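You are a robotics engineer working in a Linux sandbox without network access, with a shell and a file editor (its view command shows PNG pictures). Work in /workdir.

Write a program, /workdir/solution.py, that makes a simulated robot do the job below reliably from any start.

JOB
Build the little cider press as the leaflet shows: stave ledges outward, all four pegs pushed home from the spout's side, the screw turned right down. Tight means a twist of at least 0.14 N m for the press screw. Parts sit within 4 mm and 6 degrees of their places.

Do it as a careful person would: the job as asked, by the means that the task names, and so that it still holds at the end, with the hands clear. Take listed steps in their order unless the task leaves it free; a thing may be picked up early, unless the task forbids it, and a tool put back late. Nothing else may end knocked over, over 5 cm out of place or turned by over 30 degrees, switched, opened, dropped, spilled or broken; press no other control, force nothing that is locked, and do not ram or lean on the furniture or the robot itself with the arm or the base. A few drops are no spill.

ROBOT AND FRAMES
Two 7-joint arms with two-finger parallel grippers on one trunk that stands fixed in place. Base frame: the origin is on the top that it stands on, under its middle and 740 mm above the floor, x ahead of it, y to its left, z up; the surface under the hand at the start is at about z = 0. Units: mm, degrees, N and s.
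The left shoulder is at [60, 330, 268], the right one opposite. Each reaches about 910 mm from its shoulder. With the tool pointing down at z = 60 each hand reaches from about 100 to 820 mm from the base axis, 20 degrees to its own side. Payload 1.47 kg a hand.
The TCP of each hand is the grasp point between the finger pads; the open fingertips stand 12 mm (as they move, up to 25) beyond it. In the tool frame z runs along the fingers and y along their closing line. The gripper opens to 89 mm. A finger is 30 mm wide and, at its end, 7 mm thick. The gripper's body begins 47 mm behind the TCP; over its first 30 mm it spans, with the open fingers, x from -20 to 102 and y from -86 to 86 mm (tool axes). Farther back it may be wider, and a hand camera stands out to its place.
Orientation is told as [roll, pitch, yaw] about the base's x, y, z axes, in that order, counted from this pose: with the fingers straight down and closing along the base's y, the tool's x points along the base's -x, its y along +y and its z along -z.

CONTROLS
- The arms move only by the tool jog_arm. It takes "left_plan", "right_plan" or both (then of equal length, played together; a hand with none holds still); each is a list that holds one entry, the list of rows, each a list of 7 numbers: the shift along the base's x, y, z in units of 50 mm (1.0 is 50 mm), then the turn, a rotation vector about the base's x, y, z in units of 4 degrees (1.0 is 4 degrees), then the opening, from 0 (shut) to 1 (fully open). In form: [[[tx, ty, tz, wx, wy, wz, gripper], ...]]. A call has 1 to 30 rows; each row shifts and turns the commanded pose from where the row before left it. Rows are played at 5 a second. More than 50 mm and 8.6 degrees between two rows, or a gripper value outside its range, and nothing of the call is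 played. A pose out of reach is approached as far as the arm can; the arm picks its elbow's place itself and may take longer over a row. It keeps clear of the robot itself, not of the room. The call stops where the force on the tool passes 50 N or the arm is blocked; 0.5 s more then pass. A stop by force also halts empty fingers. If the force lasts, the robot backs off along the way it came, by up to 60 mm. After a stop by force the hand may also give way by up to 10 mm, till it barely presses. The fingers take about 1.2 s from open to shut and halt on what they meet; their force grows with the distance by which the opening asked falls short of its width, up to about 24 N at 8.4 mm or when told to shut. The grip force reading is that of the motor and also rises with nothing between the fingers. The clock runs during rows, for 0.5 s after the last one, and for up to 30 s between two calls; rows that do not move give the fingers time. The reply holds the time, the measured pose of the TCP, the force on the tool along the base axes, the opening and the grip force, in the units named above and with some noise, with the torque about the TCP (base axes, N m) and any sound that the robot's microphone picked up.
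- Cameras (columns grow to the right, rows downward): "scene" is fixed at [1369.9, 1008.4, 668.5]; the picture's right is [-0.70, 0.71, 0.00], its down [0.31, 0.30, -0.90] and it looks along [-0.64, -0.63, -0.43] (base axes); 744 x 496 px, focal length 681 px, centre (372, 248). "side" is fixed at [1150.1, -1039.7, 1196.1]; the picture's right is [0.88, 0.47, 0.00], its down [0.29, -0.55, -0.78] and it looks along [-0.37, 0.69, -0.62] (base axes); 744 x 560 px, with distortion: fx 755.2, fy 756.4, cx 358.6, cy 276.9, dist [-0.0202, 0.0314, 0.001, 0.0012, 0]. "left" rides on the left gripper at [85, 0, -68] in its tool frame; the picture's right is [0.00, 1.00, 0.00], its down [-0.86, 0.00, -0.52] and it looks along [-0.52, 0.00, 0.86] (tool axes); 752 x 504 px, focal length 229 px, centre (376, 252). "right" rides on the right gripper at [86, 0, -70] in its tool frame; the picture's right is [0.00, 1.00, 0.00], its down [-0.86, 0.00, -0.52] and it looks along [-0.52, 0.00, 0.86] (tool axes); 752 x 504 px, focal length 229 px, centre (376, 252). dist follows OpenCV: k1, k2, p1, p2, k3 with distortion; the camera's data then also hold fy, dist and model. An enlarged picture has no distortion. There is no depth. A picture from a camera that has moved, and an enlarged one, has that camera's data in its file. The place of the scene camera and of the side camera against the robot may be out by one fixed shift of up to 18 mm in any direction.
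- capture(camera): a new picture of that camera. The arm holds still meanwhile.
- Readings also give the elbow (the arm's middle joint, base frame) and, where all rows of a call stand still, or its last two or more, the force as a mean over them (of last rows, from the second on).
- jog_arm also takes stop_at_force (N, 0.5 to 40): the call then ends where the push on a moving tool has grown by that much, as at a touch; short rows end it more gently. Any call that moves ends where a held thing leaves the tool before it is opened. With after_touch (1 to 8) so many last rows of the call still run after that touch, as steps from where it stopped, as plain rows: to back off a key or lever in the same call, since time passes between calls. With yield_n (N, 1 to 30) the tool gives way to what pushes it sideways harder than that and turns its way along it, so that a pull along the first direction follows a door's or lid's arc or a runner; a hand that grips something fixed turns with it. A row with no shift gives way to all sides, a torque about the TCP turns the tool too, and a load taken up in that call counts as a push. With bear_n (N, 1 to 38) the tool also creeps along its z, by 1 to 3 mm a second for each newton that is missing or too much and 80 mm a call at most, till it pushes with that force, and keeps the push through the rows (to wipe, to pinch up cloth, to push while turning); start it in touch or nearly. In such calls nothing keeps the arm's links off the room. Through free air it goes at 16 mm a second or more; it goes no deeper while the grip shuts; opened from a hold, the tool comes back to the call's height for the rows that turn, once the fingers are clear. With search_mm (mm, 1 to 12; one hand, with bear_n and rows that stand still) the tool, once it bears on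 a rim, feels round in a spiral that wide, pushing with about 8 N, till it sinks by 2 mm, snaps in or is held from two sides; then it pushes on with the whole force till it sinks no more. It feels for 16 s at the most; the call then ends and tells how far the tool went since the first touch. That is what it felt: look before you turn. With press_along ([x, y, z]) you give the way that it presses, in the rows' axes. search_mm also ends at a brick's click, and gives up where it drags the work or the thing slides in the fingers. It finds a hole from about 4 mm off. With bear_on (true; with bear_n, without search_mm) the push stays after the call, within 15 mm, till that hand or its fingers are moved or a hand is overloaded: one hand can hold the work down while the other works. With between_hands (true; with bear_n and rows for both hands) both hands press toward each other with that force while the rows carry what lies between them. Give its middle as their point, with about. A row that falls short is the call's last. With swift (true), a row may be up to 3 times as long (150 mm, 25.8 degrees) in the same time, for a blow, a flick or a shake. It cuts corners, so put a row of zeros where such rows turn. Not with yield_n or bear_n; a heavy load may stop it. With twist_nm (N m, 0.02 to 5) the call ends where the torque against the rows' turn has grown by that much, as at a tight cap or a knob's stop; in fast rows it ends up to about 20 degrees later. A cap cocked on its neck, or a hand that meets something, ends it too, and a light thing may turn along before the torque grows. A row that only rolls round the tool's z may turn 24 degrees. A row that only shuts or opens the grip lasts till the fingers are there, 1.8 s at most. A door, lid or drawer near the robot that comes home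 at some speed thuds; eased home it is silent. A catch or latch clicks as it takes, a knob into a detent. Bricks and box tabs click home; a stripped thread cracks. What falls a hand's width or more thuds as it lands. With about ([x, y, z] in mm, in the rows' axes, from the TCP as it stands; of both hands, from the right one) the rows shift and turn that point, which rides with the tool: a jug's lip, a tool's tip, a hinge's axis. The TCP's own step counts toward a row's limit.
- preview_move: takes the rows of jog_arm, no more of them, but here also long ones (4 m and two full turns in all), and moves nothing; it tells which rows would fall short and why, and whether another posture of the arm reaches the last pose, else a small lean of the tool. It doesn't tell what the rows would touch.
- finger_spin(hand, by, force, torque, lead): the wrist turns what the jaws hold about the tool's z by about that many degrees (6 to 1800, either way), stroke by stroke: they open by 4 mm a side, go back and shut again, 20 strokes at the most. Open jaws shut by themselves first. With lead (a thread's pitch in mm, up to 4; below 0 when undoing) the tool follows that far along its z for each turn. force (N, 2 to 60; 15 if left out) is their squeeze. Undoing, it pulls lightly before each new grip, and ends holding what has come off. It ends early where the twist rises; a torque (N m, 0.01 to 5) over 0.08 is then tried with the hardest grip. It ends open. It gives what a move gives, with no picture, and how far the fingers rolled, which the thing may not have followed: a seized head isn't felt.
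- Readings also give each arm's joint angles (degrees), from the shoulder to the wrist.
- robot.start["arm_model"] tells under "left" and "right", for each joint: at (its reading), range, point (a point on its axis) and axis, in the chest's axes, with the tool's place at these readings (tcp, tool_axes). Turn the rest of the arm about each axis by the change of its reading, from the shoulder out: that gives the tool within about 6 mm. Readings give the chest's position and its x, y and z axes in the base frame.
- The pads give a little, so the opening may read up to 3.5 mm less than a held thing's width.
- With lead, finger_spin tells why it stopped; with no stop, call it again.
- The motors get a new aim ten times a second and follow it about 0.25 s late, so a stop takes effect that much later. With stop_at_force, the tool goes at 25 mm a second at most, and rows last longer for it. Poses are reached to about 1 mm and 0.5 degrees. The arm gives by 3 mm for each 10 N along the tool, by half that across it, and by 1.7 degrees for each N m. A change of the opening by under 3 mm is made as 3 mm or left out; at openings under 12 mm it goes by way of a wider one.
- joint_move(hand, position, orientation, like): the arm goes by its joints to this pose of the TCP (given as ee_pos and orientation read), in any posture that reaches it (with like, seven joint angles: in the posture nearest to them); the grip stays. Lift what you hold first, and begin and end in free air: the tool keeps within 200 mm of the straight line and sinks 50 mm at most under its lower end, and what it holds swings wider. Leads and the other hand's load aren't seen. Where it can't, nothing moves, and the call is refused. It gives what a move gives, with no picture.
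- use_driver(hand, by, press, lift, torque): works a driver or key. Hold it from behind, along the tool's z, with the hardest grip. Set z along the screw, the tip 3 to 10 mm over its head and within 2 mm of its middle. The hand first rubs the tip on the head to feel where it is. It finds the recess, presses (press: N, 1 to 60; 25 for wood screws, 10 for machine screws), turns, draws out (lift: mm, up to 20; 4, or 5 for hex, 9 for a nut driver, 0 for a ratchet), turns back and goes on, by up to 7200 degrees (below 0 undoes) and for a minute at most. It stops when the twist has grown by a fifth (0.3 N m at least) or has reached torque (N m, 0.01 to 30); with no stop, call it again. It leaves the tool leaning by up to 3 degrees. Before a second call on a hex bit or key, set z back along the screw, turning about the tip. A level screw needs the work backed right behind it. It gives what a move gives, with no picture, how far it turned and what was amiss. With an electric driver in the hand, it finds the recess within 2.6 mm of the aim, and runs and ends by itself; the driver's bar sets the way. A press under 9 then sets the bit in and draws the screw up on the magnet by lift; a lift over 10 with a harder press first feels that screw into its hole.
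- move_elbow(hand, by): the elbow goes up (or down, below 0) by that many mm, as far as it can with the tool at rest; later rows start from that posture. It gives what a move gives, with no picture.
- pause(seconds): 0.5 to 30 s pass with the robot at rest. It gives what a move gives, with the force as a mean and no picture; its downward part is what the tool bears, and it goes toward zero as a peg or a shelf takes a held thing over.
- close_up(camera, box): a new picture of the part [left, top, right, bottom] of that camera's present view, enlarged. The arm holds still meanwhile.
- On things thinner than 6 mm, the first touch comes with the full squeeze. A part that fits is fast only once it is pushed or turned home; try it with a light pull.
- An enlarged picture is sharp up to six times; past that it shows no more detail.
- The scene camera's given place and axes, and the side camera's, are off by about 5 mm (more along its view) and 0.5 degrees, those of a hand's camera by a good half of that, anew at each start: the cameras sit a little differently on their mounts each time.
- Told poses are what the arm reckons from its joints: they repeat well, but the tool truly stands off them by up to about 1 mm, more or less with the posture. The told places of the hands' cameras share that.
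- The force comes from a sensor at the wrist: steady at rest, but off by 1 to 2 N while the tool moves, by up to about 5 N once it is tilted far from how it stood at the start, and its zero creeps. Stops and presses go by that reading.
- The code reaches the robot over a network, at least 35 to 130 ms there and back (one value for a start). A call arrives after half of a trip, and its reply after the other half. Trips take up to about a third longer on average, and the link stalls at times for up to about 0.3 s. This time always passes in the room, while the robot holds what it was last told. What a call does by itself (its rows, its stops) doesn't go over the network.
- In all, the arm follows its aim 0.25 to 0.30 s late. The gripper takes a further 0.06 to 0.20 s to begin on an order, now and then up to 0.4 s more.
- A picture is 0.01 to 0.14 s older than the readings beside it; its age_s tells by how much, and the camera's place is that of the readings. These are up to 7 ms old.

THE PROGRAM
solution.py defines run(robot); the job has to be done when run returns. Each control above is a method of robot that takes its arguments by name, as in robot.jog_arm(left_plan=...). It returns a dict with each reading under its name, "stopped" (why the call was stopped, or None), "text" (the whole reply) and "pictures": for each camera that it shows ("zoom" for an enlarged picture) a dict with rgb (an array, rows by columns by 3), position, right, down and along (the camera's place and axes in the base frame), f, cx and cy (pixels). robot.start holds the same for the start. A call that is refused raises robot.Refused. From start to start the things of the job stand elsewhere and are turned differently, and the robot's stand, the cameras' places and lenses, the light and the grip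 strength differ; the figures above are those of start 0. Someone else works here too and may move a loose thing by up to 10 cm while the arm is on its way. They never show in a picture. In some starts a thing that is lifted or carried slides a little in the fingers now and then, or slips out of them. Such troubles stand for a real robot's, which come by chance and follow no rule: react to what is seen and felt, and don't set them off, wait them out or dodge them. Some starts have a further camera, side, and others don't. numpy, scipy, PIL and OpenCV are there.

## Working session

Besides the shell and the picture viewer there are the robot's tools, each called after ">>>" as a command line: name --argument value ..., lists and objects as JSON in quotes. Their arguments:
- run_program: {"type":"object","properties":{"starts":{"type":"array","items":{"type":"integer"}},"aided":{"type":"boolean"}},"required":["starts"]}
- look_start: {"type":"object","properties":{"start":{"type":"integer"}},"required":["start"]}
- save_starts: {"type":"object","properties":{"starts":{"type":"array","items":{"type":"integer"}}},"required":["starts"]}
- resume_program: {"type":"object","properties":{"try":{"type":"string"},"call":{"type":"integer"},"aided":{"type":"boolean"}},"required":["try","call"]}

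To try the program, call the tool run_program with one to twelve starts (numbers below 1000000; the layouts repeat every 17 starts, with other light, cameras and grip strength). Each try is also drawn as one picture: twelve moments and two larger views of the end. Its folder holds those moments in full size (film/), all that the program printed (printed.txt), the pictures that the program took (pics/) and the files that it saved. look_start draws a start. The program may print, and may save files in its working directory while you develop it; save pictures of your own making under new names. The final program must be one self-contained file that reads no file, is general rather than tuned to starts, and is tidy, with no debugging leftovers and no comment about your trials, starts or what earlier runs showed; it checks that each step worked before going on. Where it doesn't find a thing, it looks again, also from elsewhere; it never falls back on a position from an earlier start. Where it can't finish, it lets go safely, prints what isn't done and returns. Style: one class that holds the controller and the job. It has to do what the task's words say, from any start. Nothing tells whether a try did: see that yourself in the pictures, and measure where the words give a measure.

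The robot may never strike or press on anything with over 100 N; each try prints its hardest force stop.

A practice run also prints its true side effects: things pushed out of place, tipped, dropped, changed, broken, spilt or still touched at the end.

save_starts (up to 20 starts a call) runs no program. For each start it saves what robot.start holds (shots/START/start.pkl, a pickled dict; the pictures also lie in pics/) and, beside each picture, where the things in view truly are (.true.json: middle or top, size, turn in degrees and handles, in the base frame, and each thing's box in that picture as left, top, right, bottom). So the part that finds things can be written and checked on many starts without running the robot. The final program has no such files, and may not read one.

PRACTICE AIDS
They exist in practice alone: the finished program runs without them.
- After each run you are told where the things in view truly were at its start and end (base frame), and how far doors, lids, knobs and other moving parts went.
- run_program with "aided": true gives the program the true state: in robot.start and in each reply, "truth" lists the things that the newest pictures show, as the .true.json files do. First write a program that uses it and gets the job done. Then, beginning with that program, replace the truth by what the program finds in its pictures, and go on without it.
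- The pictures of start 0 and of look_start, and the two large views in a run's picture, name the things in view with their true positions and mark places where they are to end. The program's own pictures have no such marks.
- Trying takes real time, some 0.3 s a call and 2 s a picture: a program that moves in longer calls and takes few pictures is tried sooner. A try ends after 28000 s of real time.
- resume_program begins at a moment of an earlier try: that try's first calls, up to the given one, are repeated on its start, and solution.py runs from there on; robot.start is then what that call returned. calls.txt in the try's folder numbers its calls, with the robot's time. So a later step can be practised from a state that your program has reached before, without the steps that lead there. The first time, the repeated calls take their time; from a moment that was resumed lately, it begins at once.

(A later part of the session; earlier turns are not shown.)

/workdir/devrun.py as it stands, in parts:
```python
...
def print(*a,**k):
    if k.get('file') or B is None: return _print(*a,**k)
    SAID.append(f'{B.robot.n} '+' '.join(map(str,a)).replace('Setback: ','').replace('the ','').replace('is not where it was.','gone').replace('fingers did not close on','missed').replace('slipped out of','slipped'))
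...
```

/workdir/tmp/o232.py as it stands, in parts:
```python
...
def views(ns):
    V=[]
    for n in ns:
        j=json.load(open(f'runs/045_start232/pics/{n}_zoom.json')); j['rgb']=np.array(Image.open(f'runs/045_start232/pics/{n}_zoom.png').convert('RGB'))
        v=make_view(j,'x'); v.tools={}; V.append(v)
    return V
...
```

View /workdir/tmp/m1.png

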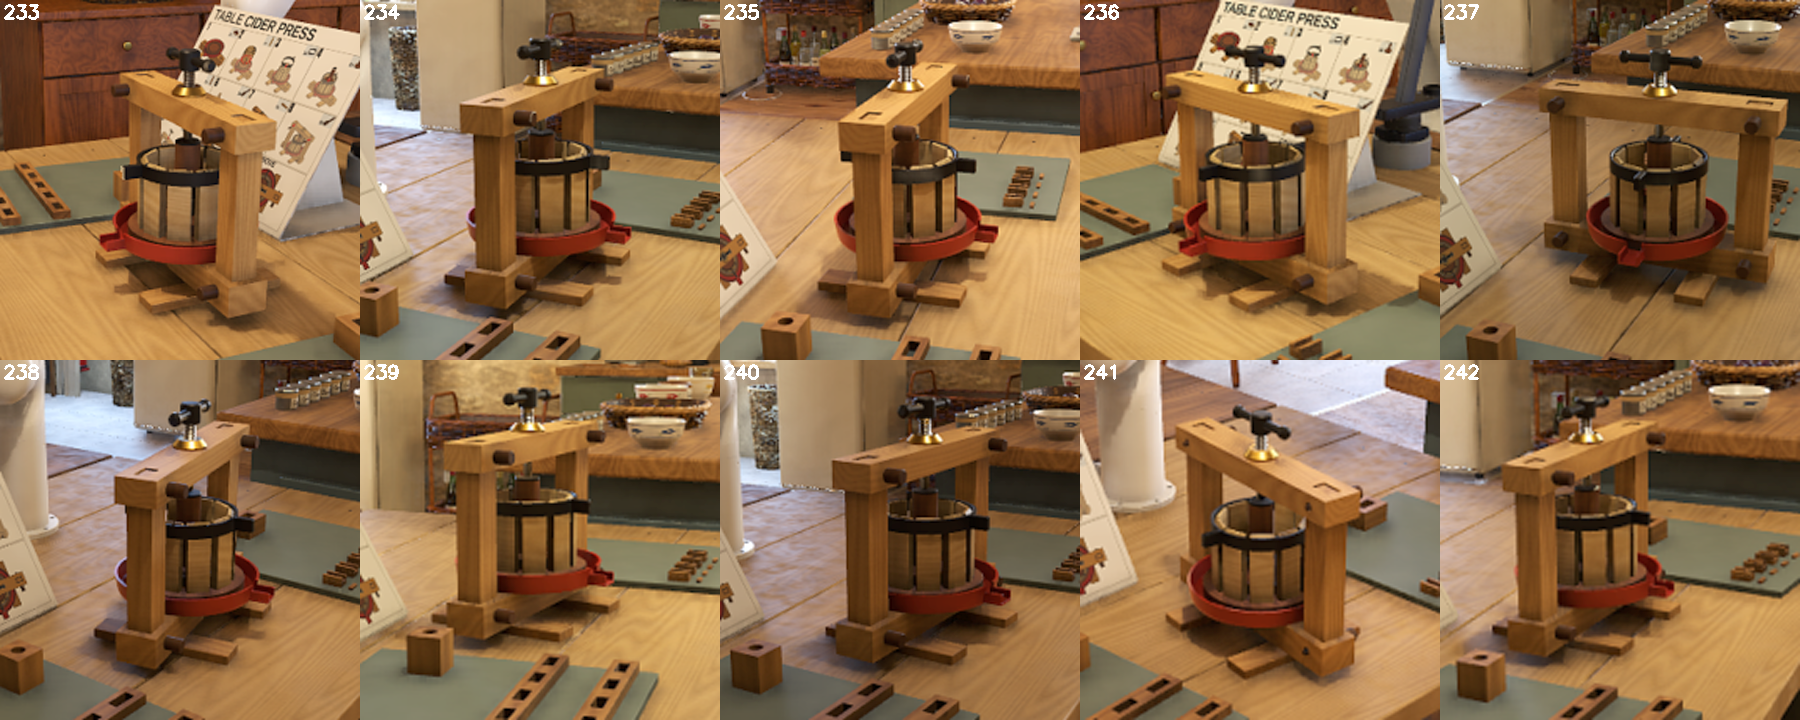

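View /workdir/runs/050_start239/film.png

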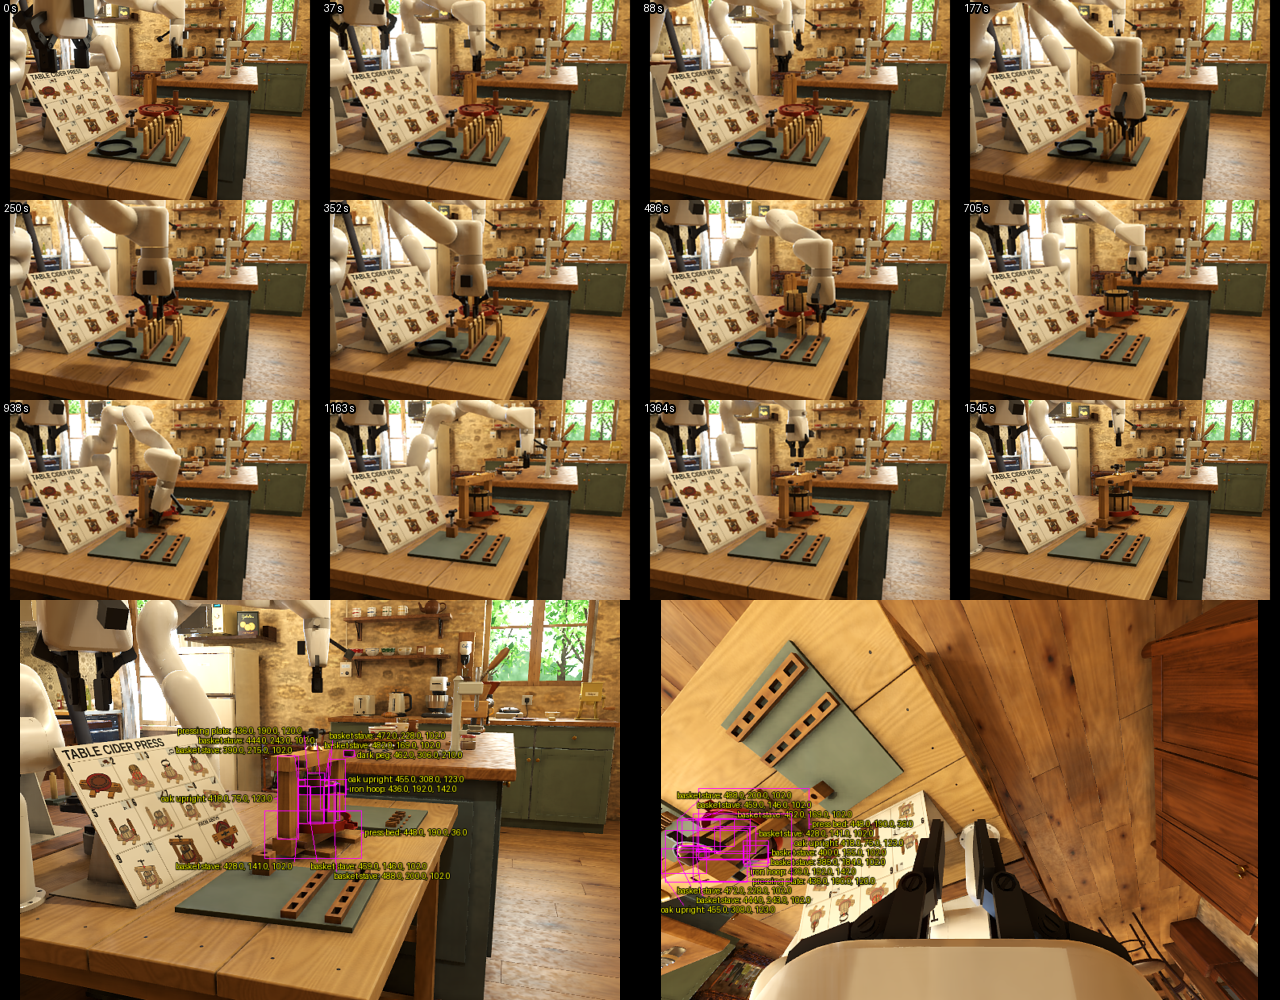

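```bash
cd /workdir && awk '$2>620 && $2<1200 {printf "%s:%d%s ", $1,int($2),($4=="joint_move"?"J":($4=="close_up"?"c":""))} END{print ""}' runs/050_start239/calls.txt; ls runs/050_start239/pics | grep zoom.png | sed 's/_zoom.png//' | awk '$1>420 && $1<760' | tr '\n' ' '
```

```text
387:621 388:623 389:623c 390:623c 391:627J 392:628 393:628c 394:630 395:630c 396:632 397:635 398:636 399:638 400:641 401:644 402:646J 403:648 404:648c 405:648c 406:648c 407:654 408:654c 409:656 410:659 411:661 412:663 413:663c 414:663c 415:666J 416:667 417:667c 418:669 419:669c 420:670 421:670c 422:671 423:671c 424:672 425:672c 426:704J 427:706 428:706c 429:708 430:708c 431:709 432:712 433:714 434:716 435:718 436:720 437:722J 438:724 439:724c 440:725 441:725c 442:726 443:726c 444:727 445:727c 446:729 447:729c 448:761J 449:762 450:762c 451:764 452:764c 453:766 454:769 455:771 456:772 457:775 458:779 459:781J 460:783 461:783c 462:783c 463:783c 464:785 465:785c 466:787 467:793 468:795 469:796 470:798 471:798c 472:798c 473:802J 474:803 475:803c 476:805 477:805c 478:807 479:810 480:811 481:813 482:816 483:821 484:824J 485:827 486:827c 487:827c 488:827c 489:830 490:830c 491:831 492:836 493:837 494:839 495:840c 496:840c 497:844 498:845J 499:847 500:847c 501:849 502:849c 503:850 504:853 505:854 506:856 507:859 508:862J 509:863 510:863c 511:864c 512:864c 513:866 514:866c 515:868 516:872 517:874 518:877 519:877c 520:877c 521:880 522:883J 523:886 524:886c 525:888 526:888c 527:890J 528:891 529:891c 530:893 531:893c 532:894 533:897 534:899 535:901 536:903 537:906 538:909J 539:912 540:912c 541:912c 542:912c 543:914 544:914c 545:916 546:921 547:922 548:924 549:924c 550:924c 551:927J 552:929 553:930 554:933 555:938 556:939 557:941 558:941c 559:941c 560:946J 561:947 562:947c 563:949 564:949c 565:951 566:954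 567:955 568:957 569:960 570:961 571:964J 572:965 573:965c 574:965c 575:965c 576:967 577:967c 578:969 579:974 580:975 581:977 582:977c 583:977c 584:980J 585:981 586:983 587:986 588:991 589:993 590:995 591:995c 592:995c 593:997J 594:999 595:999c 596:1001 597:1001c 598:1002 599:1005 600:1007 601:1008 602:1011 603:1014 604:1019J 605:1021 606:1023J 607:1024 608:1024c 609:1025 610:1025c 611:1027 612:1027c 613:1028 614:1028c 615:1029 616:1029c 617:1040J 618:1041 619:1041c 620:1043 621:1043c 622:1044 623:1044c 624:1045 625:1045c 626:1046 627:1046c 628:1057J 629:1058 630:1058c 631:1059 632:1059c 633:1061 634:1061c 635:1062 636:1062c 637:1063 638:1063c 639:1074J 640:1075 641:1075c 642:1077 643:1077c 644:1078 645:1078c 646:1079 647:1079c 648:1080 649:1080c 650:1090J 651:1091 652:1091c 653:1093 654:1093c 655:1094 656:1094c 657:1095 658:1095c 659:1096 660:1096c 661:1103J 662:1104 663:1105c 664:1106 665:1106c 666:1108 667:1111 668:1112 669:1114 670:1117 671:1121 672:1123J 673:1125 674:1125c 675:1125c 676:1125c 677:1125c 678:1129 679:1130 680:1130c 681:1132 682:1136 683:1138 684:1139 685:1140c 686:1140c 687:1143J 688:1146 689:1146c 690:1148 691:1148c 692:1149 693:1152 694:1154 695:1156 696:1159 697:1163 698:1165J 699:1168 700:1168c 701:1168c 702:1168c 703:1170 704:1170c 705:1172 706:1177 707:1178 708:1180 709:1180c 710:1181c 711:1183J 712:1184 713:1186 714:1189 715:1194 716:1196 717:1198 718:1198c 719:1198c 
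422 423 424 426 431 432 435 437 447 448 449 451 456 457 460 462 464 466 468 472 474 483 485 487 489 491 495 497 506 507 508 510 516 517 521 523 532 533 534 536 541 542 547 549 557 558 559 561 566 567 571 573 577 579 588 589 590 592 597 598 607 608 611 613 622 623 624 626 631 632 641 642 645 647 658 660 662 664 666 669 671 674 676 678 681 683 685 687 689 692 694 696 698 700 703 705 707 709 711 715 717 726 727 728 729 732 737 738 741 743 753 754 755 757 
```

```bash
cd /workdir && sed -n 1,32p solution.py; grep -n -i -E "start [0-9]|truth|debug|todo|pickle|open\(|layout|run 0|earlier run" solution.py | head; grep -n "#" solution.py | grep -v "# ---" | cut -c1-150; ./p - <<'E'
import ast,re
s=open('solution.py').read(); t=ast.parse(s)
names=[n.name for n in ast.walk(t) if isinstance(n,ast.FunctionDef)]+[x.id for n in t.body if isinstance(n,ast.Assign) for x in n.targets if isinstance(x,ast.Name)]
names+=[a.asname or a.name for n in t.body if isinstance(n,(ast.Import,ast.ImportFrom)) for a in n.names]
print('unused:',[n for n in names if len(re.findall(r'\b'+n+r'\b',s))<2])
E
cat runs/050_*/printed.txt | sort | uniq -c
```

```text
"""Builds the table cider press in the leaflet's order.

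Parts are found by stereo from the hand cameras and measured by fitting their edges to
pictures. Poses are 4 x 4 matrices, lengths are in mm and angles in degrees.
"""

import functools
import heapq
import itertools
from types import SimpleNamespace

import cv2
import numpy as np
from scipy import ndimage
from scipy.spatial import ConvexHull, cKDTree
from scipy.spatial.transform import Rotation

X, Y, Z = np.eye(3)
PADS = 14 * Z  # where a held part is pinched, in the tool frame


# ---------------------------------------------------------------------------- geometry

def unit(v):
    return v / np.maximum(np.linalg.norm(v, axis=-1, keepdims=True), 1e-9)


def shift(vector):
    pose = np.eye(4)
    pose[:3, 3] = vector
    return pose

19:PADS = 14 * Z  # where a held part is pinched, in the tool frame
836:# The housing beside the shoulder, as balls: offset along the joint's axis, offset up the arm, radius.
1187:# The lookouts do not cover the space beyond this wall of points, so the arms keep out of it.
1192:DROOP = 0.55  # degrees for each mm that a held part's middle is off the pads
unused: ['run', '__init__']
      1 Setback: the beam slipped out of the left hand.
      1 Setback: the bed is not where it was.
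      1 Setback: the left arm was held up on its way.
      1 Setback: the peg slipped out of the left hand.
      1 Setback: the plate slipped out of the left hand.
      1 Setback: the stave is caught.
      1 Setback: the stave is not where it was.
     10 The press is built.
```

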